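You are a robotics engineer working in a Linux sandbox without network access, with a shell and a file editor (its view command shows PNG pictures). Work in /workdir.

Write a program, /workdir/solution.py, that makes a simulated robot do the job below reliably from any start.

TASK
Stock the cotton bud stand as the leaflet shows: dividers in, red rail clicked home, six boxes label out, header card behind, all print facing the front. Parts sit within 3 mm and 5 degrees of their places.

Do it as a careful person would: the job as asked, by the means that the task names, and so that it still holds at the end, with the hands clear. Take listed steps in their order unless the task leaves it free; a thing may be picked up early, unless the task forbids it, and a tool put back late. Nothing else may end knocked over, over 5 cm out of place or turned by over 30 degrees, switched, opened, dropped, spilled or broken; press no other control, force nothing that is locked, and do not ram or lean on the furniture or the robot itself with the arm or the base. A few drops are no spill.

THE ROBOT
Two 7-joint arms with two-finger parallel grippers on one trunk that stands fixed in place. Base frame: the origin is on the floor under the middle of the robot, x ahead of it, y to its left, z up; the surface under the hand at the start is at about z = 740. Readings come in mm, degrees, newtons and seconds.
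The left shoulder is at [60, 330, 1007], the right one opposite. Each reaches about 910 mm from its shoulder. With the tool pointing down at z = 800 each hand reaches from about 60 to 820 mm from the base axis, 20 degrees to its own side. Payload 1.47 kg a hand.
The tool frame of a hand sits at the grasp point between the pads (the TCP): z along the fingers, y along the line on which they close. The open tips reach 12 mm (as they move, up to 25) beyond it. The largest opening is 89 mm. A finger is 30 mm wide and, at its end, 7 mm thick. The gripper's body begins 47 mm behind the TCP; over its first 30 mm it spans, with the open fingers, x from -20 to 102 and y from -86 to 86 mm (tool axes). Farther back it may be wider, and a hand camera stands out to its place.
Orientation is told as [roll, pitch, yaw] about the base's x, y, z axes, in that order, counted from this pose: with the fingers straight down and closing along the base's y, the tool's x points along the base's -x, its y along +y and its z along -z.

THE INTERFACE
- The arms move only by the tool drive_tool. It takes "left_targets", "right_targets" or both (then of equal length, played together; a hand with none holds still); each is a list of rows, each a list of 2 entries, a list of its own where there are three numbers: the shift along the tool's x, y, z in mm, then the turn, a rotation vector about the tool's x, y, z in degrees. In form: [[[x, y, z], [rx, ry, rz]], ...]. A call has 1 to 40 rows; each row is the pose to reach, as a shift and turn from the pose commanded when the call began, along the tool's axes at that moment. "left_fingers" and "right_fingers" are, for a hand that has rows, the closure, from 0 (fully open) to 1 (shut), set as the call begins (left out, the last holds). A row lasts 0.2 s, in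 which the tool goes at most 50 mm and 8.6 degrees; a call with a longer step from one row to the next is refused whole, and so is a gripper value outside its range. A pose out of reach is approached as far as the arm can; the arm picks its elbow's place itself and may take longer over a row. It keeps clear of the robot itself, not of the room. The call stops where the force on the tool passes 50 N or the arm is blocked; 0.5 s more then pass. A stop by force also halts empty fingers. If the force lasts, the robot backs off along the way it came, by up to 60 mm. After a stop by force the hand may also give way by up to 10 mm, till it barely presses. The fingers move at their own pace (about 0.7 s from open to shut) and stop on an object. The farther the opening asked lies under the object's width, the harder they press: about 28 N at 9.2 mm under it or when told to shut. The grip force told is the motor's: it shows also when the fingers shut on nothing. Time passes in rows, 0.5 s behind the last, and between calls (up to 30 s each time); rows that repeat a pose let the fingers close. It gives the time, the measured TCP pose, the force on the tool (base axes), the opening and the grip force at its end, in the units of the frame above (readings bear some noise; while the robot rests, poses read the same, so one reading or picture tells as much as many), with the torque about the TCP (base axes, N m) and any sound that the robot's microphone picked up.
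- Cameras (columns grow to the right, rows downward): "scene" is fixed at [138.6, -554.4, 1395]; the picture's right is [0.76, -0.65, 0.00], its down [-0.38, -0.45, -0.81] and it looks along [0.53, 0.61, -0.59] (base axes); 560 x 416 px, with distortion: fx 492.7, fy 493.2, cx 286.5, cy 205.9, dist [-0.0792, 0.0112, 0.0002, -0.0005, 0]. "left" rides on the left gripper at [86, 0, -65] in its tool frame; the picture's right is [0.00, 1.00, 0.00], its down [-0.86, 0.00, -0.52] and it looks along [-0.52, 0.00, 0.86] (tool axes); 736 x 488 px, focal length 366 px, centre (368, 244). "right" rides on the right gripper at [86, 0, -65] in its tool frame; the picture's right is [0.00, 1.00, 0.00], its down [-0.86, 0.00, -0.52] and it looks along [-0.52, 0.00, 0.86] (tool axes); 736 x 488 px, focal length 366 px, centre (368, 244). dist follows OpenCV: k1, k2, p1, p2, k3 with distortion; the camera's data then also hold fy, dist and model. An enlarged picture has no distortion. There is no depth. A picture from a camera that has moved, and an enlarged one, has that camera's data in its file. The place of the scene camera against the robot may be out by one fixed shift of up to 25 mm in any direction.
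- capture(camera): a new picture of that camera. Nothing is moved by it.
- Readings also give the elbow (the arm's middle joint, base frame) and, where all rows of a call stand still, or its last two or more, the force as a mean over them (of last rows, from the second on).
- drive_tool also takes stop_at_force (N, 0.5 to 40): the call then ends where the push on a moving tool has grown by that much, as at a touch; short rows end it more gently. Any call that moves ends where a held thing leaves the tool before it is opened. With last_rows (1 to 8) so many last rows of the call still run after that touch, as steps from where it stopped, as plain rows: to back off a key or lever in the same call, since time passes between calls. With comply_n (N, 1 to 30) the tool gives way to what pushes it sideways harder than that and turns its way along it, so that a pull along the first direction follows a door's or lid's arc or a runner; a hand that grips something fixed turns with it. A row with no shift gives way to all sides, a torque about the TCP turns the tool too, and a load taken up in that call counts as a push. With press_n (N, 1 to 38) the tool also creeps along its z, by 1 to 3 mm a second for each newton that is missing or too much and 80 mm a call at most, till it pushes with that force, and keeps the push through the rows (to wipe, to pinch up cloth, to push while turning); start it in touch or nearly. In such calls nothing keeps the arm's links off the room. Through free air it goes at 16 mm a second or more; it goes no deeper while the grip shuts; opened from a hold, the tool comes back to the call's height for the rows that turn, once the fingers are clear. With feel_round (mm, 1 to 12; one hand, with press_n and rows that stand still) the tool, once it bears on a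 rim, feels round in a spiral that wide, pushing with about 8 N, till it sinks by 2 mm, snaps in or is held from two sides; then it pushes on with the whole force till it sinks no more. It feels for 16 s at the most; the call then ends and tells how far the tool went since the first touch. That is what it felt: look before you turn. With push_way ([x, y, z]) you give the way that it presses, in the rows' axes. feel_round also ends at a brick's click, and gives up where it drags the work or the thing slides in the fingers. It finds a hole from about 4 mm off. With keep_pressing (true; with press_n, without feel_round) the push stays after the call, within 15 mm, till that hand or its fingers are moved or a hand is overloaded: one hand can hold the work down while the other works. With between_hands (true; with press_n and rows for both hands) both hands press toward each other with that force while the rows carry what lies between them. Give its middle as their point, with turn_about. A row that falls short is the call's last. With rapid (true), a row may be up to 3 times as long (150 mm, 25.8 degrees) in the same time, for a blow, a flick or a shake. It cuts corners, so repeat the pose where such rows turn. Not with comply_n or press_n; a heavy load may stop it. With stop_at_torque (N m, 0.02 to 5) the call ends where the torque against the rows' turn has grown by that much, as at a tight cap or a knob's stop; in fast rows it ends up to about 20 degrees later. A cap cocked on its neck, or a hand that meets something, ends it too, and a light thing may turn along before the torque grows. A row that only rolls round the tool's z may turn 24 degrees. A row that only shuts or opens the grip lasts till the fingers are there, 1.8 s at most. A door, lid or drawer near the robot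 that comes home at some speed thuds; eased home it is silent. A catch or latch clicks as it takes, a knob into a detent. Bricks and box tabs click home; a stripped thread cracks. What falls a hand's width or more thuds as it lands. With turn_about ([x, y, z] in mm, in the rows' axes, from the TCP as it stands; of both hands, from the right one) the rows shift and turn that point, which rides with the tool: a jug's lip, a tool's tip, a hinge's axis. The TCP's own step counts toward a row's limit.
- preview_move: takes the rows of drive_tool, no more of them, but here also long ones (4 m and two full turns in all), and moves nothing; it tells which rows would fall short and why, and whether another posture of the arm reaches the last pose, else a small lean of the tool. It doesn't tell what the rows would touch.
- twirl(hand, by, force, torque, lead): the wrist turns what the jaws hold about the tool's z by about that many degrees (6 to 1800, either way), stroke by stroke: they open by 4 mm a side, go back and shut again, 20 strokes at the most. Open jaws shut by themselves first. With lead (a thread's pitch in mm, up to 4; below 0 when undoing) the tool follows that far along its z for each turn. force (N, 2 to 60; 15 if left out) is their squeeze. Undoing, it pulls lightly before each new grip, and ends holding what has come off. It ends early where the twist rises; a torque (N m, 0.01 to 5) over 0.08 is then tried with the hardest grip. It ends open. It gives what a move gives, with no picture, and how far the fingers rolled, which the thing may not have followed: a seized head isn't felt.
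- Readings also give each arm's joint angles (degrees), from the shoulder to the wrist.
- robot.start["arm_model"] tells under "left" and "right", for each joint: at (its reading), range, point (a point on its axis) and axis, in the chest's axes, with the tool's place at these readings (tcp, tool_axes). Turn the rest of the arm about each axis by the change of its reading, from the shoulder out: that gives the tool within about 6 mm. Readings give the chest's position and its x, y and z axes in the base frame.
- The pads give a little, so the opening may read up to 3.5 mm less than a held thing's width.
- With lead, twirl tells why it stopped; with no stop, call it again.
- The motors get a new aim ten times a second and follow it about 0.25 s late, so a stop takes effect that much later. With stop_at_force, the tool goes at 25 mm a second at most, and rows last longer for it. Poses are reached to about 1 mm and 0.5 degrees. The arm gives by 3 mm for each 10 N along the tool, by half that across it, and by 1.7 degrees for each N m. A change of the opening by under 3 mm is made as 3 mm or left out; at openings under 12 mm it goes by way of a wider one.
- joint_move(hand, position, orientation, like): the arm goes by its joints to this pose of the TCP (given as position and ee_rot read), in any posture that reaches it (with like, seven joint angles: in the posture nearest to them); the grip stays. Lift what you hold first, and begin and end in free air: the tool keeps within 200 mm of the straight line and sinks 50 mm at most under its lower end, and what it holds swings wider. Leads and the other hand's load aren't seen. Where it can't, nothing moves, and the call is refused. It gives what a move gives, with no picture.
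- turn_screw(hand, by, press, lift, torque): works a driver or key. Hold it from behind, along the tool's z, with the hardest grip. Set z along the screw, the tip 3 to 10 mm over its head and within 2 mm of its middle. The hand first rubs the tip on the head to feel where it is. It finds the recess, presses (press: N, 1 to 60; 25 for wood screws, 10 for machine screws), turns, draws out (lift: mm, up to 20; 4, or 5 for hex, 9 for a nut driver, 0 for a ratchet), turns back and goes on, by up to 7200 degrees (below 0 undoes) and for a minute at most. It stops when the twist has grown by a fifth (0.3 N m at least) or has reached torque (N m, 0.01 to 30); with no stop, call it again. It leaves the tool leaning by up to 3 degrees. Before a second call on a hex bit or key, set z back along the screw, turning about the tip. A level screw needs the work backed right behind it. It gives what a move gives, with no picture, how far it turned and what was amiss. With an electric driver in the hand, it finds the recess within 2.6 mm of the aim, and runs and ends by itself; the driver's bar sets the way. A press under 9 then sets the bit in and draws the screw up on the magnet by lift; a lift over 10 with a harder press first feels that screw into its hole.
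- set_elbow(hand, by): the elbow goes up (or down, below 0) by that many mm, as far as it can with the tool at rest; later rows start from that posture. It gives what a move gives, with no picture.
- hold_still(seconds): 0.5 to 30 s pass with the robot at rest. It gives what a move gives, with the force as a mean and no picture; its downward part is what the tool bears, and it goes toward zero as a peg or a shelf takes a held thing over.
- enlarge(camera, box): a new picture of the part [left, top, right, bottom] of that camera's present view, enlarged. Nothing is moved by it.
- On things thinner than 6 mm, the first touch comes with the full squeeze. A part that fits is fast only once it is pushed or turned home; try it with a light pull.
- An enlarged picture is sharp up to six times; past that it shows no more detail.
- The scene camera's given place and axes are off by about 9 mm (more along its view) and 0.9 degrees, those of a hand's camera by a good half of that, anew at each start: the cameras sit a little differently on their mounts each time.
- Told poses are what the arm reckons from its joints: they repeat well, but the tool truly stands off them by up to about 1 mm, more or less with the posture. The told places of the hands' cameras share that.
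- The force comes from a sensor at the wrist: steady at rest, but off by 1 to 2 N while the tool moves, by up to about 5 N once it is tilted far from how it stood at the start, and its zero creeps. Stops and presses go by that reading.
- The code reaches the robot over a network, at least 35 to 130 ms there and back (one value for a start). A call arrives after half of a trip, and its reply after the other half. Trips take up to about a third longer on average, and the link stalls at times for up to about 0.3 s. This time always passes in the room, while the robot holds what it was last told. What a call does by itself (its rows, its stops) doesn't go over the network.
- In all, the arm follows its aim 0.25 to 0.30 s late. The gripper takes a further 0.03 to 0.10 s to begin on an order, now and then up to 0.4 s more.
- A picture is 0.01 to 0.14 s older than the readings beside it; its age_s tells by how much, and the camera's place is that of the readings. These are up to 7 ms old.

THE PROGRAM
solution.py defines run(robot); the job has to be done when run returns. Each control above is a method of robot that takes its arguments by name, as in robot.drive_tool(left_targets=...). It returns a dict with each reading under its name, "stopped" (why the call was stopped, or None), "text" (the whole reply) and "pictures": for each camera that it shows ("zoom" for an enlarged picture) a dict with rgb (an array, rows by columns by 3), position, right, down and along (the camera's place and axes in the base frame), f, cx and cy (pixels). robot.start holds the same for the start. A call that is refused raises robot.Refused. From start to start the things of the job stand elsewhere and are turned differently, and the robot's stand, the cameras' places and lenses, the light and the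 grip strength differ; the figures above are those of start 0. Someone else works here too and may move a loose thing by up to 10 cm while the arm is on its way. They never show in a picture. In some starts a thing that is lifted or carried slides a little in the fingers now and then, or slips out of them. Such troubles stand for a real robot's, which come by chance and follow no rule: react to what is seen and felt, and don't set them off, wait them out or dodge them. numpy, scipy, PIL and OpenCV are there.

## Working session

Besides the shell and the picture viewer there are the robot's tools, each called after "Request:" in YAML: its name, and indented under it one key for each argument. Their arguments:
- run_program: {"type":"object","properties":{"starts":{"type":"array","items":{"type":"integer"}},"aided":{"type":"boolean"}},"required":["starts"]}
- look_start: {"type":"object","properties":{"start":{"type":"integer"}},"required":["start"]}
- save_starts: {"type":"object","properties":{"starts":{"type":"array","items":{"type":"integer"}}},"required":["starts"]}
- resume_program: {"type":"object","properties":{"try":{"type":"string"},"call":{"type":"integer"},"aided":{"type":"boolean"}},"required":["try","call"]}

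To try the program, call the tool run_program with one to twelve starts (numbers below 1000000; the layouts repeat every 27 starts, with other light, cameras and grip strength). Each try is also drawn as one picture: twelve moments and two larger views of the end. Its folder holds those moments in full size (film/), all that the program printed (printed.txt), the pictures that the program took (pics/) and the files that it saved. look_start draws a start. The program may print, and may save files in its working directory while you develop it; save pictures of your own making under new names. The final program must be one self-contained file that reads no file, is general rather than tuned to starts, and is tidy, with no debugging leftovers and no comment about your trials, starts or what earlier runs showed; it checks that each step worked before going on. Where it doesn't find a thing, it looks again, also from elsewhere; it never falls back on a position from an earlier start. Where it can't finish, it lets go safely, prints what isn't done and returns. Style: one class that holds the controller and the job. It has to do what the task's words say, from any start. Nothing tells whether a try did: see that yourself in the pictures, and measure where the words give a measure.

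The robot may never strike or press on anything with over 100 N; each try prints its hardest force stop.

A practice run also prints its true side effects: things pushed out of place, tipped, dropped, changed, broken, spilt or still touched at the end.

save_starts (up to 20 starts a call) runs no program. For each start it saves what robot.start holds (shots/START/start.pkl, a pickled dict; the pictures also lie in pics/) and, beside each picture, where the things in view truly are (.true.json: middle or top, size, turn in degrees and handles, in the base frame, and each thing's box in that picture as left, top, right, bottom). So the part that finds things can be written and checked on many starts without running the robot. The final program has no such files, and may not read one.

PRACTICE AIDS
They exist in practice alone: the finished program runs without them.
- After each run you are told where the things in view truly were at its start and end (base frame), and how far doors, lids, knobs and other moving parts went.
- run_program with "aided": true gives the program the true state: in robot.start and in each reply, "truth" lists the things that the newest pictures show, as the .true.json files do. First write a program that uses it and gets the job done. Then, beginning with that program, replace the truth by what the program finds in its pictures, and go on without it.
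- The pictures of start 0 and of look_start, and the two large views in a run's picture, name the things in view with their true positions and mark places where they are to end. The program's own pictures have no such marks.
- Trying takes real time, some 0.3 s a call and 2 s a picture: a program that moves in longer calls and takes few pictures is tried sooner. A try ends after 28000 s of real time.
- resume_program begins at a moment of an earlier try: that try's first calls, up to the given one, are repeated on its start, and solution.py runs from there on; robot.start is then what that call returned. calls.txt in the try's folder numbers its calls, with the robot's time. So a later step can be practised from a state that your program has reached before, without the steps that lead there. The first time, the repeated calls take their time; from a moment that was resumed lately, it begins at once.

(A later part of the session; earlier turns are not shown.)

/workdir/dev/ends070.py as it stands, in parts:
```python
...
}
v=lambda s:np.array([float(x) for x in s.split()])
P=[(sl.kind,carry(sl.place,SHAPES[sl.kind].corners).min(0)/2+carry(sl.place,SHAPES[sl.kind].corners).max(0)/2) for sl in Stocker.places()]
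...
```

Request:
run_program:
  starts: [223,224,225,226,227,228,229,230,231,232,233,234]

```text
start 223: the program ran to its end; ended at 819 s after 425 calls; force stops 0; side effects: none; picture: runs/076_start223/film.png
truly, at the start (base frame, mm): cotton bud stand middle [655.0, 117.0, 780.0], turned -88.0 degrees; lane divider middle [552.0, 482.0, 798.0], turned -12.0 degrees; lane divider middle [544.0, -294.0, 798.0], turned -15.0 degrees; header card middle [560.0, 522.0, 841.0], turned -12.0 degrees; new bud box middle [501.0, 355.0, 778.0], turned -177.0 degrees; new bud box middle [613.0, 368.0, 778.0], turned 96.0 degrees; new bud box middle [705.0, 371.0, 778.0], turned -82.0 degrees; new bud box middle [528.0, -150.0, 778.0], turned 72.0 degrees; new bud box middle [625.0, -179.0, 778.0], turned -98.0 degrees; new bud box middle [721.0, -192.0, 778.0], turned -110.0 degrees; price rail middle [475.0, 104.0, 761.0], turned -80.0 degrees; rail rest middle [475.0, 104.0, 747.0], turned -80.0 degrees; divider rest middle [544.0, -294.0, 755.0], turned -15.0 degrees; almond tester middle [520.0, -435.0, 792.0], turned -10.0 degrees; wild fig tester middle [605.0, -425.0, 792.0], turned -78.0 degrees; card rest middle [556.0, 501.0, 755.0], turned -12.0 degrees
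truly, at the end (base frame, mm): cotton bud stand middle [655.0, 117.0, 780.0], turned -88.0 degrees; lane divider middle [652.0, 174.0, 799.0], turned 2.0 degrees; lane divider middle [655.0, 59.0, 799.0], turned 2.0 degrees; header card middle [725.0, 119.0, 871.0], turned -88.0 degrees; new bud box middle [676.0, 233.0, 844.0], turned -88.0 degrees; new bud box middle [683.0, 3.0, 844.0], turned -88.0 degrees; new bud box middle [680.0, 117.0, 844.0], turned -88.0 degrees; new bud box middle [606.0, 229.0, 796.0], turned -88.0 degrees; new bud box middle [615.0, 1.0, 796.0], turned -88.0 degrees; new bud box middle [612.0, 116.0, 796.0], turned -88.0 degrees; price rail middle [585.0, 114.0, 762.0], turned -88.0 degrees; almond tester middle [520.0, -435.0, 792.0], turned -10.0 degrees; divider rest middle [544.0, -294.0, 755.0], turned -16.0 degrees; wild fig tester middle [605.0, -425.0, 792.0], turned -78.0 degrees
The stand is stocked.

start 224: the program ran to its end; ended at 842 s after 463 calls; force stops 0; side effects: none; picture: runs/076_start224/film.png
truly, at the start (base frame, mm): cotton bud stand middle [716.0, 98.0, 780.0], turned -89.0 degrees; lane divider middle [645.0, 498.0, 798.0], turned 4.0 degrees; lane divider middle [743.0, -321.0, 798.0], turned 30.0 degrees; header card middle [643.0, 538.0, 841.0], turned 4.0 degrees; new bud box middle [541.0, 351.0, 778.0], turned 114.0 degrees; new bud box middle [643.0, 353.0, 778.0], turned 80.0 degrees; new bud box middle [751.0, 372.0, 778.0], turned -87.0 degrees; new bud box middle [520.0, -152.0, 778.0], turned 160.0 degrees; new bud box middle [667.0, -183.0, 778.0], turned -101.0 degrees; new bud box middle [852.0, -160.0, 778.0], turned -115.0 degrees; price rail middle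 [546.0, 94.0, 761.0], turned -98.0 degrees; rail rest middle [546.0, 94.0, 747.0], turned -98.0 degrees; almond tester middle [570.0, -435.0, 792.0], turned -10.0 degrees; wild fig tester middle [655.0, -425.0, 792.0], turned -78.0 degrees; divider rest middle [743.0, -321.0, 755.0], turned 30.0 degrees; card rest middle [644.0, 518.0, 755.0], turned 4.0 degrees
truly, at the end (base frame, mm): cotton bud stand middle [702.0, 95.0, 780.0], turned -84.0 degrees; lane divider middle [694.0, 152.0, 798.0], turned 6.0 degrees; lane divider middle [706.0, 37.0, 799.0], turned 6.0 degrees; header card middle [771.0, 101.0, 871.0], turned -84.0 degrees; new bud box middle [726.0, 97.0, 844.0], turned -84.0 degrees; new bud box middle [738.0, -17.0, 844.0], turned -84.0 degrees; new bud box middle [714.0, 211.0, 844.0], turned -84.0 degrees; new bud box middle [658.0, 91.0, 796.0], turned -84.0 degrees; new bud box middle [644.0, 204.0, 796.0], turned -84.0 degrees; new bud box middle [671.0, -24.0, 796.0], turned -84.0 degrees; price rail middle [632.0, 87.0, 762.0], turned -84.0 degrees; almond tester middle [570.0, -435.0, 792.0], turned -10.0 degrees
Setback: the card is not where it was.
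The stand is stocked.

start 225: the program ran to its end; ended at 930 s after 487 calls; force stops 0; side effects: none; picture: runs/076_start225/film.png
truly, at the start (base frame, mm): cotton bud stand middle [686.0, 44.0, 780.0], turned -88.0 degrees; lane divider middle [737.0, 434.0, 798.0], turned 3.0 degrees; lane divider middle [610.0, -355.0, 798.0], turned -12.0 degrees; header card middle [735.0, 474.0, 841.0], turned 3.0 degrees; new bud box middle [547.0, 346.0, 778.0], turned -90.0 degrees; new bud box middle [617.0, 316.0, 778.0], turned 92.0 degrees; new bud box middle [774.0, 312.0, 778.0], turned -81.0 degrees; new bud box middle [482.0, -251.0, 778.0], turned 95.0 degrees; new bud box middle [619.0, -223.0, 778.0], turned -91.0 degrees; new bud box middle [773.0, -283.0, 778.0], turned -8.0 degrees; price rail middle [476.0, 50.0, 761.0], turned -96.0 degrees; card rest middle [736.0, 454.0, 755.0], turned 3.0 degrees; rail rest middle [476.0, 50.0, 747.0], turned -96.0 degrees
truly, at the end (base frame, mm): cotton bud stand middle [684.0, 43.0, 780.0], turned -87.0 degrees; lane divider middle [679.0, 101.0, 799.0], turned 3.0 degrees; lane divider middle [686.0, -14.0, 799.0], turned 3.0 degrees; header card middle [755.0, 47.0, 871.0], turned -87.0 degrees; new bud box middle [702.0, 160.0, 844.0], turned -87.0 degrees; new bud box middle [641.0, 41.0, 796.0], turned -87.0 degrees; new bud box middle [708.0, 46.0, 844.0], turned -87.0 degrees; new bud box middle [632.0, 155.0, 796.0], turned -87.0 degrees; new bud box middle [714.0, -70.0, 844.0], turned -87.0 degrees; new bud box middle [646.0, -74.0, 796.0], turned -87.0 degrees; price rail middle [614.0, 39.0, 762.0], turned -87.0 degrees; almond tester middle [520.0, -485.0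, 792.0], turned -10.0 degrees
Setback: the box 6 is not where it was.
The stand is stocked.

start 226: the program ran to its end; ended at 829 s after 451 calls; force stops 0; side effects: none; picture: runs/076_start226/film.png
truly, at the start (base frame, mm): cotton bud stand middle [669.0, 41.0, 780.0], turned -100.0 degrees; lane divider middle [590.0, 435.0, 798.0], turned 11.0 degrees; lane divider middle [678.0, -368.0, 798.0], turned 26.0 degrees; header card middle [583.0, 474.0, 841.0], turned 11.0 degrees; new bud box middle [441.0, 340.0, 778.0], turned 24.0 degrees; new bud box middle [572.0, 311.0, 778.0], turned 64.0 degrees; new bud box middle [703.0, 302.0, 778.0], turned -93.0 degrees; new bud box middle [485.0, -210.0, 778.0], turned 70.0 degrees; new bud box middle [618.0, -235.0, 778.0], turned -108.0 degrees; new bud box middle [725.0, -226.0, 778.0], turned -95.0 degrees; price rail middle [465.0, 61.0, 761.0], turned -92.0 degrees; rail rest middle [465.0, 61.0, 747.0], turned -92.0 degrees; card rest middle [586.0, 454.0, 755.0], turned 11.0 degrees; almond tester middle [520.0, -485.0, 792.0], turned -10.0 degrees; wild fig tester middle [605.0, -475.0, 792.0], turned -78.0 degrees; divider rest middle [678.0, -368.0, 755.0], turned 26.0 degrees
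truly, at the end (base frame, mm): cotton bud stand middle [653.0, 40.0, 780.0], turned -94.0 degrees; lane divider middle [656.0, 98.0, 799.0], turned -4.0 degrees; lane divider middle [647.0, -17.0, 799.0], turned -4.0 degrees; header card middle [722.0, 36.0, 871.0], turned -94.0 degrees; new bud box middle [687.0, 153.0, 844.0], turned -94.0 degrees; new bud box middle [617.0, 158.0, 796.0], turned -94.0 degrees; new bud box middle [678.0, 38.0, 844.0], turned -94.0 degrees; new bud box middle [601.0, -70.0, 796.0], turned -94.0 degrees; new bud box middle [670.0, -77.0, 844.0], turned -94.0 degrees; new bud box middle [608.0, 44.0, 796.0], turned -94.0 degrees; price rail middle [583.0, 45.0, 762.0], turned -94.0 degrees; almond tester middle [520.0, -485.0, 792.0], turned -10.0 degrees
The stand is stocked.

start 227: the program ran to its end; ended at 1002 s after 531 calls; force stops 0; side effects: none; picture: runs/076_start227/film.png
truly, at the start (base frame, mm): cotton bud stand middle [700.0, 94.0, 780.0], turned -89.0 degrees; lane divider middle [727.0, 478.0, 798.0], turned -3.0 degrees; lane divider middle [725.0, -326.0, 798.0], turned -16.0 degrees; header card middle [729.0, 519.0, 841.0], turned -3.0 degrees; new bud box middle [450.0, 271.0, 778.0], turned -94.0 degrees; new bud box middle [625.0, 355.0, 778.0], turned 95.0 degrees; new bud box middle [770.0, 352.0, 778.0], turned -86.0 degrees; new bud box middle [416.0, -131.0, 778.0], turned 75.0 degrees; new bud box middle [599.0, -180.0, 778.0], turned -75.0 degrees; new bud box middle [785.0, -188.0, 778.0], turned -21.0 degrees; price rail middle [534.0, 111.0, 761.0], turned -96.0 degrees; rail rest middle [534.0, 111.0, 747.0], turned -96.0 degrees; almond tester middle [520.0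, -435.0, 792.0], turned -10.0 degrees; wild fig tester middle [605.0, -425.0, 792.0], turned -78.0 degrees
truly, at the end (base frame, mm): cotton bud stand middle [690.0, 92.0, 780.0], turned -86.0 degrees; lane divider middle [685.0, 149.0, 799.0], turned 4.0 degrees; lane divider middle [693.0, 35.0, 799.0], turned 4.0 degrees; header card middle [760.0, 96.0, 871.0], turned -86.0 degrees; new bud box middle [715.0, 94.0, 844.0], turned -86.0 degrees; new bud box middle [707.0, 209.0, 844.0], turned -86.0 degrees; new bud box middle [636.0, 203.0, 796.0], turned -86.0 degrees; new bud box middle [645.0, 89.0, 796.0], turned -86.0 degrees; new bud box middle [723.0, -22.0, 844.0], turned -86.0 degrees; new bud box middle [653.0, -26.0, 796.0], turned -86.0 degrees; price rail middle [620.0, 87.0, 762.0], turned -86.0 degrees; almond tester middle [520.0, -435.0, 792.0], turned -10.0 degrees; wild fig tester middle [605.0, -425.0, 792.0], turned -78.0 degrees
Setback: the left divider is not where it was.
Setback: the box 5 slipped out of the fingers.
The stand is stocked.

start 228: the program ran to its end; ended at 1038 s after 529 calls; force stops 0; side effects: none; picture: runs/076_start228/film.png
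truly, at the start (base frame, mm): cotton bud stand middle [643.0, 145.0, 780.0], turned -96.0 degrees; lane divider middle [607.0, 525.0, 798.0], turned 1.0 degrees; lane divider middle [712.0, -262.0, 798.0], turned 1.0 degrees; header card middle [606.0, 565.0, 841.0], turned 1.0 degrees; new bud box middle [544.0, 424.0, 778.0], turned -81.0 degrees; new bud box middle [635.0, 432.0, 778.0], turned 90.0 degrees; new bud box middle [719.0, 420.0, 778.0], turned -80.0 degrees; new bud box middle [509.0, -119.0, 778.0], turned 76.0 degrees; new bud box middle [614.0, -157.0, 778.0], turned -89.0 degrees; new bud box middle [777.0, -115.0, 778.0], turned -84.0 degrees; price rail middle [460.0, 141.0, 761.0], turned -94.0 degrees; wild fig ticket middle [480.0, -610.0, 771.0], turned -90.0 degrees; almond ticket middle [480.0, -535.0, 771.0], turned -90.0 degrees; ticket rest middle [480.0, -610.0, 751.0], turned -90.0 degrees; tester stand middle [595.0, -610.0, 757.0], turned -90.0 degrees; almond tester middle [520.0, -385.0, 792.0], turned -10.0 degrees
truly, at the end (base frame, mm): cotton bud stand middle [643.0, 145.0, 780.0], turned -96.0 degrees; lane divider middle [648.0, 203.0, 799.0], turned -6.0 degrees; lane divider middle [636.0, 89.0, 799.0], turned -6.0 degrees; header card middle [712.0, 139.0, 871.0], turned -96.0 degrees; new bud box middle [680.0, 257.0, 844.0], turned -96.0 degrees; new bud box middle [657.0, 28.0, 844.0], turned -95.0 degrees; new bud box middle [668.0, 143.0, 844.0], turned -95.0 degrees; new bud box middle [610.0, 263.0, 796.0], turned -96.0 degrees; new bud box middle [600.0, 150.0, 796.0], turned -95.0 degrees; new bud box middle [589.0, 35.0, 796.0], turned -96.0 degrees; price rail middle [574.0, 152.0, 762.0], turned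 -96.0 degrees; almond tester middle [520.0, -385.0, 792.0], turned -10.0 degrees; wild fig tester middle [605.0, -375.0, 792.0], turned -78.0 degrees; almond ticket middle [480.0, -535.0, 771.0], turned -90.0 degrees
Setback: the left divider cannot be brought to its place as it is held.
Setback: the rail slipped out of the fingers.
The stand is stocked.

start 229: the program ran to its end; ended at 825 s after 458 calls; force stops 0; side effects: none; picture: runs/076_start229/film.png
truly, at the start (base frame, mm): cotton bud stand middle [681.0, 16.0, 780.0], turned -90.0 degrees; lane divider middle [576.0, 372.0, 798.0], turned -10.0 degrees; lane divider middle [591.0, -419.0, 798.0], turned 18.0 degrees; header card middle [583.0, 412.0, 841.0], turned -10.0 degrees; new bud box middle [410.0, 158.0, 778.0], turned -75.0 degrees; new bud box middle [601.0, 262.0, 778.0], turned 98.0 degrees; new bud box middle [754.0, 303.0, 778.0], turned -109.0 degrees; new bud box middle [438.0, -286.0, 778.0], turned 9.0 degrees; new bud box middle [608.0, -270.0, 778.0], turned -101.0 degrees; new bud box middle [763.0, -283.0, 778.0], turned -111.0 degrees; price rail middle [516.0, -31.0, 761.0], turned -86.0 degrees; rail rest middle [516.0, -31.0, 747.0], turned -86.0 degrees; divider rest middle [591.0, -419.0, 755.0], turned 18.0 degrees; card rest middle [580.0, 392.0, 755.0], turned -10.0 degrees; almond tester middle [520.0, -535.0, 792.0], turned -10.0 degrees
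truly, at the end (base frame, mm): cotton bud stand middle [677.0, 15.0, 780.0], turned -88.0 degrees; lane divider middle [674.0, 73.0, 799.0], turned 2.0 degrees; lane divider middle [677.0, -42.0, 799.0], turned 2.0 degrees; header card middle [750.0, 18.0, 871.0], turned -88.0 degrees; new bud box middle [702.0, 17.0, 844.0], turned -88.0 degrees; new bud box middle [628.0, 128.0, 796.0], turned -89.0 degrees; new bud box middle [698.0, 131.0, 844.0], turned -88.0 degrees; new bud box middle [635.0, -101.0, 796.0], turned -88.0 degrees; new bud box middle [633.0, 14.0, 796.0], turned -88.0 degrees; new bud box middle [705.0, -98.0, 844.0], turned -88.0 degrees; price rail middle [607.0, 13.0, 762.0], turned -88.0 degrees; almond tester middle [520.0, -535.0, 792.0], turned -10.0 degrees; card rest middle [579.0, 390.0, 755.0], turned -10.0 degrees
The stand is stocked.

start 230: the program ran to its end; ended at 889 s after 484 calls; force stops 0; side effects: none; picture: runs/076_start230/film.png
truly, at the start (base frame, mm): cotton bud stand middle [704.0, 151.0, 780.0], turned -92.0 degrees; lane divider middle [703.0, 557.0, 798.0], turned 26.0 degrees; lane divider middle [717.0, -213.0, 798.0], turned 0.0 degrees; header card middle [685.0, 594.0, 841.0], turned 26.0 degrees; new bud box middle [519.0, 434.0, 778.0], turned -71.0 degrees; new bud box middle [629.0, 416.0, 778.0], turned 118.0 degrees; new bud box middle [715.0, 403.0, 778.0], turned -94.0 degrees; new bud box middle [580.0, -143.0, 778.0], turned 62.0 degrees; new bud box middle [668.0, -118.0, 778.0], turned -93.0 degrees; new bud box middle [830.0, -119.0, 778.0], turned -47.0 degrees; price rail middle [510.0, 141.0, 761.0], turned -82.0 degrees; price card middle [340.0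, 830.0, 776.0], turned 180.0 degrees; large wash carton middle [450.0, 828.0, 807.0], turned -96.0 degrees; price card rest middle [340.0, 830.0, 751.0], turned -180.0 degrees; almond tester middle [570.0, -385.0, 792.0], turned -10.0 degrees; rail rest middle [510.0, 141.0, 747.0], turned -82.0 degrees
truly, at the end (base frame, mm): cotton bud stand middle [688.0, 148.0, 780.0], turned -86.0 degrees; lane divider middle [683.0, 205.0, 799.0], turned 4.0 degrees; lane divider middle [690.0, 91.0, 799.0], turned 4.0 degrees; header card middle [757.0, 154.0, 871.0], turned -86.0 degrees; new bud box middle [712.0, 150.0, 844.0], turned -86.0 degrees; new bud box middle [721.0, 36.0, 844.0], turned -86.0 degrees; new bud box middle [705.0, 265.0, 844.0], turned -86.0 degrees; new bud box middle [643.0, 145.0, 796.0], turned -86.0 degrees; new bud box middle [636.0, 260.0, 796.0], turned -88.0 degrees; new bud box middle [651.0, 31.0, 796.0], turned -86.0 degrees; price rail middle [618.0, 143.0, 762.0], turned -86.0 degrees; almond tester middle [570.0, -385.0, 792.0], turned -10.0 degrees
Setback: the left divider is not where it was.
The stand is stocked.

start 231: the program ran to its end; ended at 910 s after 455 calls; force stops 0; side effects: none; picture: runs/076_start231/film.png
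truly, at the start (base frame, mm): cotton bud stand middle [739.0, -6.0, 780.0], turned -94.0 degrees; lane divider middle [674.0, 416.0, 798.0], turned -19.0 degrees; lane divider middle [696.0, -410.0, 798.0], turned -5.0 degrees; header card middle [687.0, 455.0, 841.0], turned -19.0 degrees; new bud box middle [447.0, 241.0, 778.0], turned -88.0 degrees; new bud box middle [581.0, 288.0, 778.0], turned 84.0 degrees; new bud box middle [687.0, 275.0, 778.0], turned -123.0 degrees; new bud box middle [538.0, -301.0, 778.0], turned 105.0 degrees; new bud box middle [646.0, -306.0, 778.0], turned -94.0 degrees; new bud box middle [741.0, -288.0, 778.0], turned -78.0 degrees; price rail middle [535.0, 13.0, 761.0], turned -81.0 degrees; rail rest middle [535.0, 13.0, 747.0], turned -81.0 degrees; almond tester middle [570.0, -535.0, 792.0], turned -10.0 degrees; divider rest middle [696.0, -410.0, 755.0], turned -5.0 degrees; wild fig tester middle [655.0, -525.0, 792.0], turned -78.0 degrees
truly, at the end (base frame, mm): cotton bud stand middle [703.0, -13.0, 780.0], turned -81.0 degrees; lane divider middle [693.0, 45.0, 799.0], turned 9.0 degrees; lane divider middle [710.0, -70.0, 799.0], turned 9.0 degrees; header card middle [772.0, -2.0, 871.0], turned -81.0 degrees; new bud box middle [728.0, -9.0, 844.0], turned -81.0 degrees; new bud box middle [675.0, -132.0, 796.0], turned -81.0 degrees; new bud box middle [710.0, 105.0, 844.0], turned -81.0 degrees; new bud box middle [641.0, 94.0, 796.0], turned -81.0 degrees; new bud box middle [743.0, -123.0, 844.0], turned -81.0 degrees; new bud box middle [660.0, -19.0, 796.0], turned -81.0 degrees; price rail middle [634.0, -23.0, 762.0], turned -81.0 degrees
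The stand is stocked.

start 232: the program ran to its end; ended at 865 s after 458 calls; force stops 0; side effects: none; picture: runs/076_start232/film.png
truly, at the start (base frame, mm): cotton bud stand middle [642.0, 100.0, 780.0], turned -90.0 degrees; lane divider middle [543.0, 482.0, 798.0], turned -3.0 degrees; lane divider middle [709.0, -327.0, 798.0], turned 11.0 degrees; header card middle [545.0, 523.0, 841.0], turned -3.0 degrees; new bud box middle [495.0, 381.0, 778.0], turned -78.0 degrees; new bud box middle [593.0, 378.0, 778.0], turned 85.0 degrees; new bud box middle [774.0, 380.0, 778.0], turned -138.0 degrees; new bud box middle [466.0, -148.0, 778.0], turned 77.0 degrees; new bud box middle [563.0, -201.0, 778.0], turned -104.0 degrees; new bud box middle [694.0, -183.0, 778.0], turned -55.0 degrees; price rail middle [457.0, 106.0, 761.0], turned -102.0 degrees; rail rest middle [457.0, 106.0, 747.0], turned -102.0 degrees; card rest middle [544.0, 502.0, 755.0], turned -3.0 degrees; almond tester middle [520.0, -435.0, 792.0], turned -10.0 degrees; wild fig tester middle [605.0, -425.0, 792.0], turned -78.0 degrees
truly, at the end (base frame, mm): cotton bud stand middle [642.0, 100.0, 780.0], turned -90.0 degrees; lane divider middle [641.0, 158.0, 799.0], turned 0.0 degrees; lane divider middle [641.0, 43.0, 799.0], turned 0.0 degrees; header card middle [716.0, 101.0, 871.0], turned -90.0 degrees; new bud box middle [667.0, 101.0, 844.0], turned -90.0 degrees; new bud box middle [667.0, 215.0, 844.0], turned -90.0 degrees; new bud box middle [599.0, 215.0, 796.0], turned -90.0 degrees; new bud box middle [597.0, -14.0, 796.0], turned -90.0 degrees; new bud box middle [667.0, -14.0, 844.0], turned -90.0 degrees; new bud box middle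 [597.0, 101.0, 796.0], turned -90.0 degrees; price rail middle [572.0, 100.0, 762.0], turned -90.0 degrees; almond tester middle [520.0, -435.0, 792.0], turned -10.0 degrees; wild fig tester middle [605.0, -425.0, 792.0], turned -78.0 degrees
Setback: the box 4 is not where it was.
The stand is stocked.

start 233: the program ran to its end; ended at 853 s after 427 calls; force stops 0; side effects: none; picture: runs/076_start233/film.png
truly, at the start (base frame, mm): cotton bud stand middle [660.0, -8.0, 780.0], turned -89.0 degrees; lane divider middle [638.0, 414.0, 798.0], turned -29.0 degrees; lane divider middle [591.0, -385.0, 798.0], turned -2.0 degrees; header card middle [657.0, 449.0, 841.0], turned -29.0 degrees; new bud box middle [519.0, 272.0, 778.0], turned -105.0 degrees; new bud box middle [635.0, 264.0, 778.0], turned 96.0 degrees; new bud box middle [742.0, 248.0, 778.0], turned -96.0 degrees; new bud box middle [512.0, -245.0, 778.0], turned 113.0 degrees; new bud box middle [625.0, -265.0, 778.0], turned -90.0 degrees; new bud box middle [751.0, -311.0, 778.0], turned 36.0 degrees; price rail middle [455.0, 19.0, 761.0], turned -67.0 degrees; rail rest middle [455.0, 19.0, 747.0], turned -67.0 degrees; divider rest middle [591.0, -385.0, 755.0], turned -2.0 degrees
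truly, at the end (base frame, mm): cotton bud stand middle [660.0, -8.0, 780.0], turned -89.0 degrees; lane divider middle [657.0, 49.0, 799.0], turned 1.0 degrees; lane divider middle [660.0, -65.0, 799.0], turned 0.0 degrees; header card middle [730.0, -6.0, 871.0], turned -89.0 degrees; new bud box middle [615.0, -8.0, 796.0], turned -90.0 degrees; new bud box middle [617.0, -123.0, 796.0], turned -90.0 degrees; new bud box middle [684.0, 107.0, 844.0], turned -90.0 degrees; new bud box middle [616.0, 107.0, 796.0], turned -89.0 degrees; new bud box middle [685.0, -8.0, 844.0], turned -90.0 degrees; new bud box middle [686.0, -122.0, 844.0], turned -90.0 degrees; price rail middle [590.0, -9.0, 762.0], turned -90.0 degrees; almond tester middle [520.0, -535.0, 792.0], turned -10.0 degrees
The stand is stocked.

start 234: the program ran to its end; ended at 1061 s after 536 calls; force stops 0; side effects: none; picture: runs/076_start234/film.png
truly, at the start (base frame, mm): cotton bud stand middle [672.0, 44.0, 780.0], turned -89.0 degrees; lane divider middle [687.0, 461.0, 798.0], turned 11.0 degrees; lane divider middle [716.0, -351.0, 798.0], turned -20.0 degrees; header card middle [679.0, 501.0, 841.0], turned 11.0 degrees; new bud box middle [470.0, 319.0, 778.0], turned -103.0 degrees; new bud box middle [562.0, 306.0, 778.0], turned 100.0 degrees; new bud box middle [812.0, 284.0, 778.0], turned -90.0 degrees; new bud box middle [456.0, -219.0, 778.0], turned 99.0 degrees; new bud box middle [587.0, -232.0, 778.0], turned -89.0 degrees; new bud box middle [711.0, -213.0, 778.0], turned -84.0 degrees; price rail middle [516.0, 39.0, 761.0], turned -99.0 degrees; rail rest middle [516.0, 39.0, 747.0], turned -99.0 degrees; almond tester middle [520.0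, -485.0, 792.0], turned -10.0 degrees; wild fig tester middle [605.0, -475.0, 792.0], turned -78.0 degrees; divider rest middle [716.0, -351.0, 755.0], turned -20.0 degrees
truly, at the end (base frame, mm): cotton bud stand middle [672.0, 44.0, 780.0], turned -89.0 degrees; lane divider middle [670.0, 101.0, 799.0], turned 1.0 degrees; lane divider middle [671.0, -13.0, 799.0], turned 1.0 degrees; header card middle [745.0, 46.0, 871.0], turned -89.0 degrees; new bud box middle [697.0, 44.0, 844.0], turned -89.0 degrees; new bud box middle [695.0, 160.0, 844.0], turned -89.0 degrees; new bud box middle [629.0, -71.0, 796.0], turned -89.0 degrees; new bud box middle [628.0, 44.0, 796.0], turned -89.0 degrees; new bud box middle [698.0, -70.0, 844.0], turned -89.0 degrees; new bud box middle [625.0, 159.0, 796.0], turned -89.0 degrees; price rail middle [601.0, 43.0, 762.0], turned -89.0 degrees; almond tester middle [520.0, -485.0, 792.0], turned -10.0 degrees
Setback: the box 4 slipped out of the fingers.
Setback: the box 3 slipped out of the fingers.
Setback: the box 3 is not where it was.
The stand is stocked.
```

```bash
cd /workdir && export OMP_NUM_THREADS=1 OPENBLAS_NUM_THREADS=1 && python - <<'EOF'
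s=open('dev/ends070.py').read()
a=s.index('E={');b=s.index('v=lambda')
E='''E={
223:("655 117 -88",["652 174 799 2","655 59 799 2"],"725 119 871 -88",["676 233 844 -88","683 3 844 -88","680 117 844 -88","606 229 796 -88","615 1 796 -88","612 116 796 -88"],"585 114 762 -88"),
224:("702 95 -84",["694 152 798 6","706 37 799 6"],"771 101 871 -84",["726 97 844 -84","738 -17 844 -84","714 211 844 -84","658 91 796 -84","644 204 796 -84","671 -24 796 -84"],"632 87 762 -84"),
225:("684 43 -87",["679 101 799 3","686 -14 799 3"],"755 47 871 -87",["702 160 844 -87","641 41 796 -87","708 46 844 -87","632 155 796 -87","714 -70 844 -87","646 -74 796 -87"],"614 39 762 -87"),
226:("653 40 -94",["656 98 799 -4","647 -17 799 -4"],"722 36 871 -94",["687 153 844 -94","617 158 796 -94","678 38 844 -94","601 -70 796 -94","670 -77 844 -94","608 44 796 -94"],"583 45 762 -94"),
227:("690 92 -86",["685 149 799 4","693 35 799 4"],"760 96 871 -86",["715 94 844 -86","707 209 844 -86","636 203 796 -86","645 89 796 -86","723 -22 844 -86","653 -26 796 -86"],"620 87 762 -86"),
228:("643 145 -96",["648 203 799 -6","636 89 799 -6"],"712 139 871 -96",["680 257 844 -96","657 28 844 -95","668 143 844 -95","610 263 796 -96","600 150 796 -95","589 35 796 -96"],"574 152 762 -96"),
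229:("677 15 -88",["674 73 799 2","677 -42 799 2"],"750 18 871 -88",["702 17 844 -88","628 128 796 -89","698 131 844 -88","635 -101 796 -88","633 14 796 -88","705 -98 844 -88"],"607 13 762 -88"),
230:("688 148 -86",["683 205 799 4","690 91 799 4"],"757 154 871 -86",["712 150 844 -86","721 36 844 -86","705 265 844 -86","643 145 796 -86","636 260 796 -88","651 31 796 -86"],"618 143 762 -86"),
231:("703 -13 -81",["693 45 799 9","710 -70 799 9"],"772 -2 871 -81",["728 -9 844 -81","675 -132 796 -81","710 105 844 -81","641 94 796 -81","743 -123 844 -81","660 -19 796 -81"],"634 -23 762 -81"),
232:("642 100 -90",["641 158 799 0","641 43 799 0"],"716 101 871 -90",["667 101 844 -90","667 215 844 -90","599 215 796 -90","597 -14 796 -90","667 -14 844 -90","597 101 796 -90"],"572 100 762 -90"),
233:("660 -8 -89",["657 49 799 1","660 -65 799 0"],"730 -6 871 -89",["615 -8 796 -90","617 -123 796 -90","684 107 844 -90","616 107 796 -89","685 -8 844 -90","686 -122 844 -90"],"590 -9 762 -90"),
234:("672 44 -89",["670 101 799 1","671 -13 799 1"],"745 46 871 -89",["697 44 844 -89","695 160 844 -89","629 -71 796 -89","628 44 796 -89","698 -70 844 -89","625 159 796 -89"],"601 43 762 -89"),
}
'''
open('dev/ends076.py','w').write(s[:a]+E+s[b:])
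EOF
python -m dev.ends076 | tail -12
R="runs/070_* runs/071_* runs/076_*"
echo tries $(ls -d $R | wc -l) stocked $(for d in $R; do grep -l "is stocked" $d/printed.txt; done | wc -l)
for d in $R; do cat $d/printed.txt; done | grep Setback | sed -E 's/box [0-9]/box/' | sort | uniq -c
echo tries with slips $(for d in $R; do grep -l slipped $d/printed.txt; done | wc -l) through $(for d in $R; do grep -l "get through" $d/printed.txt; done | wc -l)
md5sum solution.py runs/070_start199/solution.py runs/076_start234/solution.py
```

```text
223 worst 2.0 mm 0 deg d(0,0,0) d(0,1,0) r(1,0,0) b(1,0,0) b(0,0,0) b(0,-1,0) b(-1,1,0) b(1,-1,0) b(-1,0,0) c(0,-1,0)
224 worst 2.7 mm 0 deg d(1,0,0) d(0,0,0) r(1,0,0) b(1,-1,0) b(1,-1,0) b(0,-1,0) b(-1,-1,0) b(1,-3,0) b(0,0,0) c(1,-2,0)
225 worst 2.5 mm 0 deg d(0,1,0) d(-1,0,0) r(0,0,0) b(-2,-1,0) b(-1,-1,0) b(-1,-1,0) b(0,1,0) b(1,-2,0) b(0,0,0) c(0,0,0)
226 worst 2.3 mm 0 deg d(0,0,0) d(-1,1,0) r(0,0,0) b(0,0,0) b(0,1,0) b(0,0,0) b(-1,-1,0) b(0,0,0) b(-2,-1,0) c(-1,-2,0)
227 worst 2.5 mm 0 deg d(0,1,0) d(0,1,0) r(0,0,0) b(0,0,0) b(0,0,0) b(1,0,0) b(0,-1,0) b(1,-2,0) b(0,-1,0) c(1,-1,0)
228 worst 2.4 mm 1 deg d(-1,0,0) d(-1,1,0) r(0,1,0) b(-1,0,0) b(0,0,0) b(0,1,0) b(0,0,0) b(1,-1,0) b(0,1,0) c(-1,-2,0)
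229 worst 2.4 mm 1 deg d(-1,0,0) d(-1,1,0) r(0,0,0) b(-1,0,0) b(0,0,0) b(-1,-1,0) b(-1,0,0) b(0,-1,0) b(-1,-2,0) c(0,2,0)
230 worst 2.4 mm 2 deg d(0,0,0) d(0,1,0) r(0,0,0) b(0,-1,0) b(0,0,0) b(-1,0,0) b(0,-1,0) b(0,0,0) b(-1,-1,0) c(-1,-2,0)
231 worst 3.2 mm 0 deg d(0,0,0) d(-1,1,0) r(-1,1,0) b(0,0,0) b(0,0,0) b(0,-3,0) b(-1,0,0) b(0,-1,0) b(-2,-3,0) c(0,-1,0)
232 worst 2.9 mm 0 deg d(0,1,0) d(-1,1,0) r(0,0,0) b(-1,0,0) b(0,0,0) b(-1,0,0) b(-1,-1,0) b(0,1,0) b(-1,-1,0) c(-1,3,0)
233 worst 1.8 mm 1 deg d(-1,1,1) d(0,0,1) r(0,0,0) b(0,0,0) b(1,1,0) b(-1,-1,0) b(-1,-1,0) b(-1,2,0) b(-1,-1,0) c(-1,-1,0)
234 worst 1.9 mm 0 deg d(-1,0,1) d(0,1,1) r(0,-1,0) b(0,0,0) b(0,0,0) b(-1,-1,0) b(-1,0,0) b(-1,-1,0) b(-1,-1,0) c(-1,2,0)
tries 36 stocked 36
      1 Setback: not all boxes are to be seen.
      7 Setback: the box is not where it was.
      8 Setback: the box slipped out of the fingers.
      1 Setback: the card is not where it was.
      1 Setback: the left divider cannot be brought to its place as it is held.
      3 Setback: the left divider is not where it was.
      3 Setback: the left hand did not get through.
      1 Setback: the rail does not sit in its place.
      1 Setback: the rail is not to be found.
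      4 Setback: the rail slipped out of the fingers.
      1 Setback: the right hand did not get through.
tries with slips 8 through 3
e5867ee7036b6e43d41541ede7b91c13  solution.py
e5867ee7036b6e43d41541ede7b91c13  runs/070_start199/solution.py
e5867ee7036b6e43d41541ede7b91c13  runs/076_start234/solution.py
```

View /workdir/runs/076_start234/film.png

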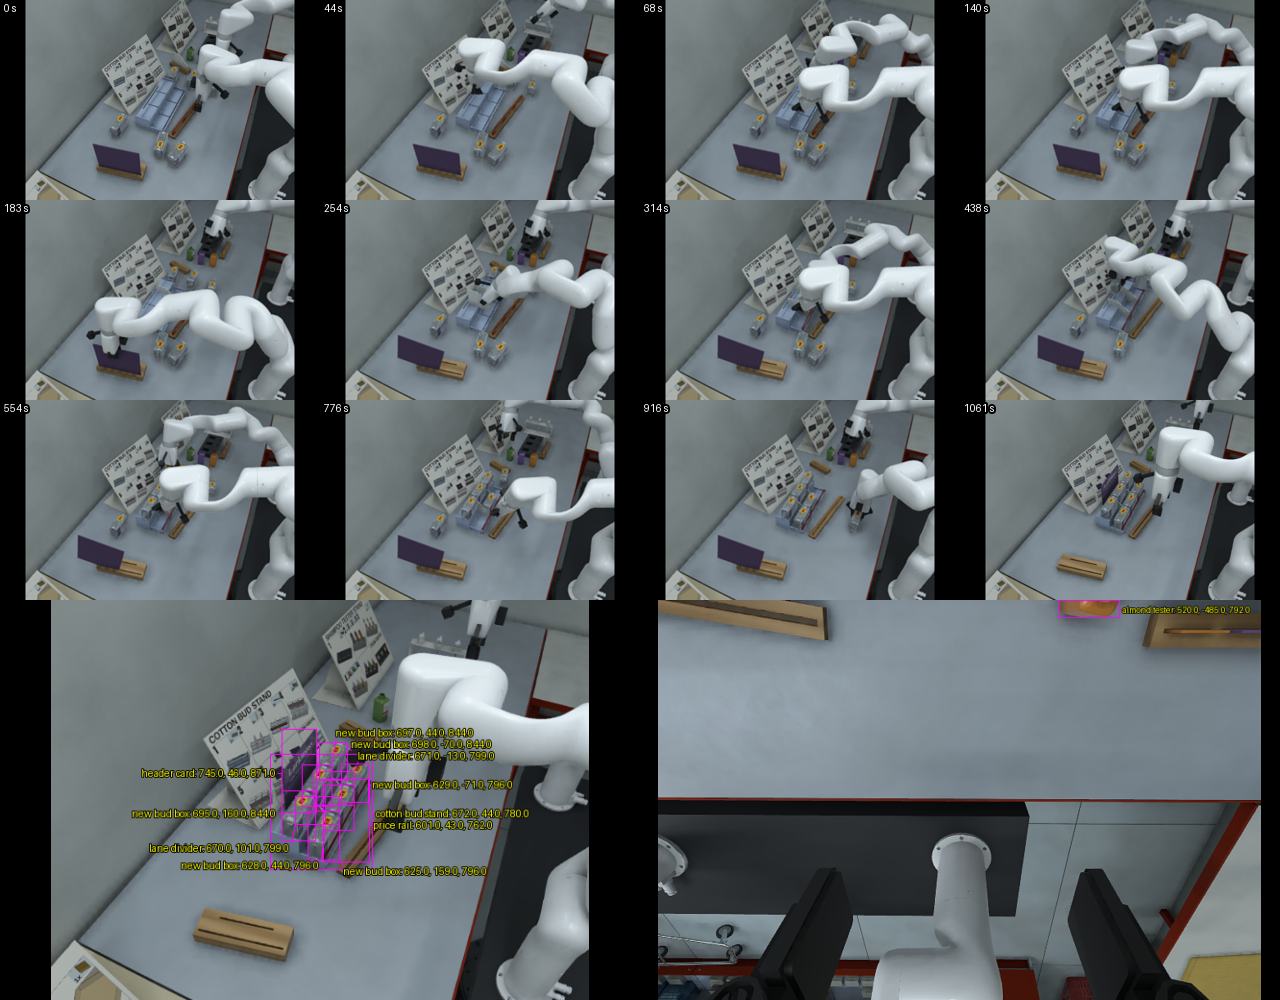

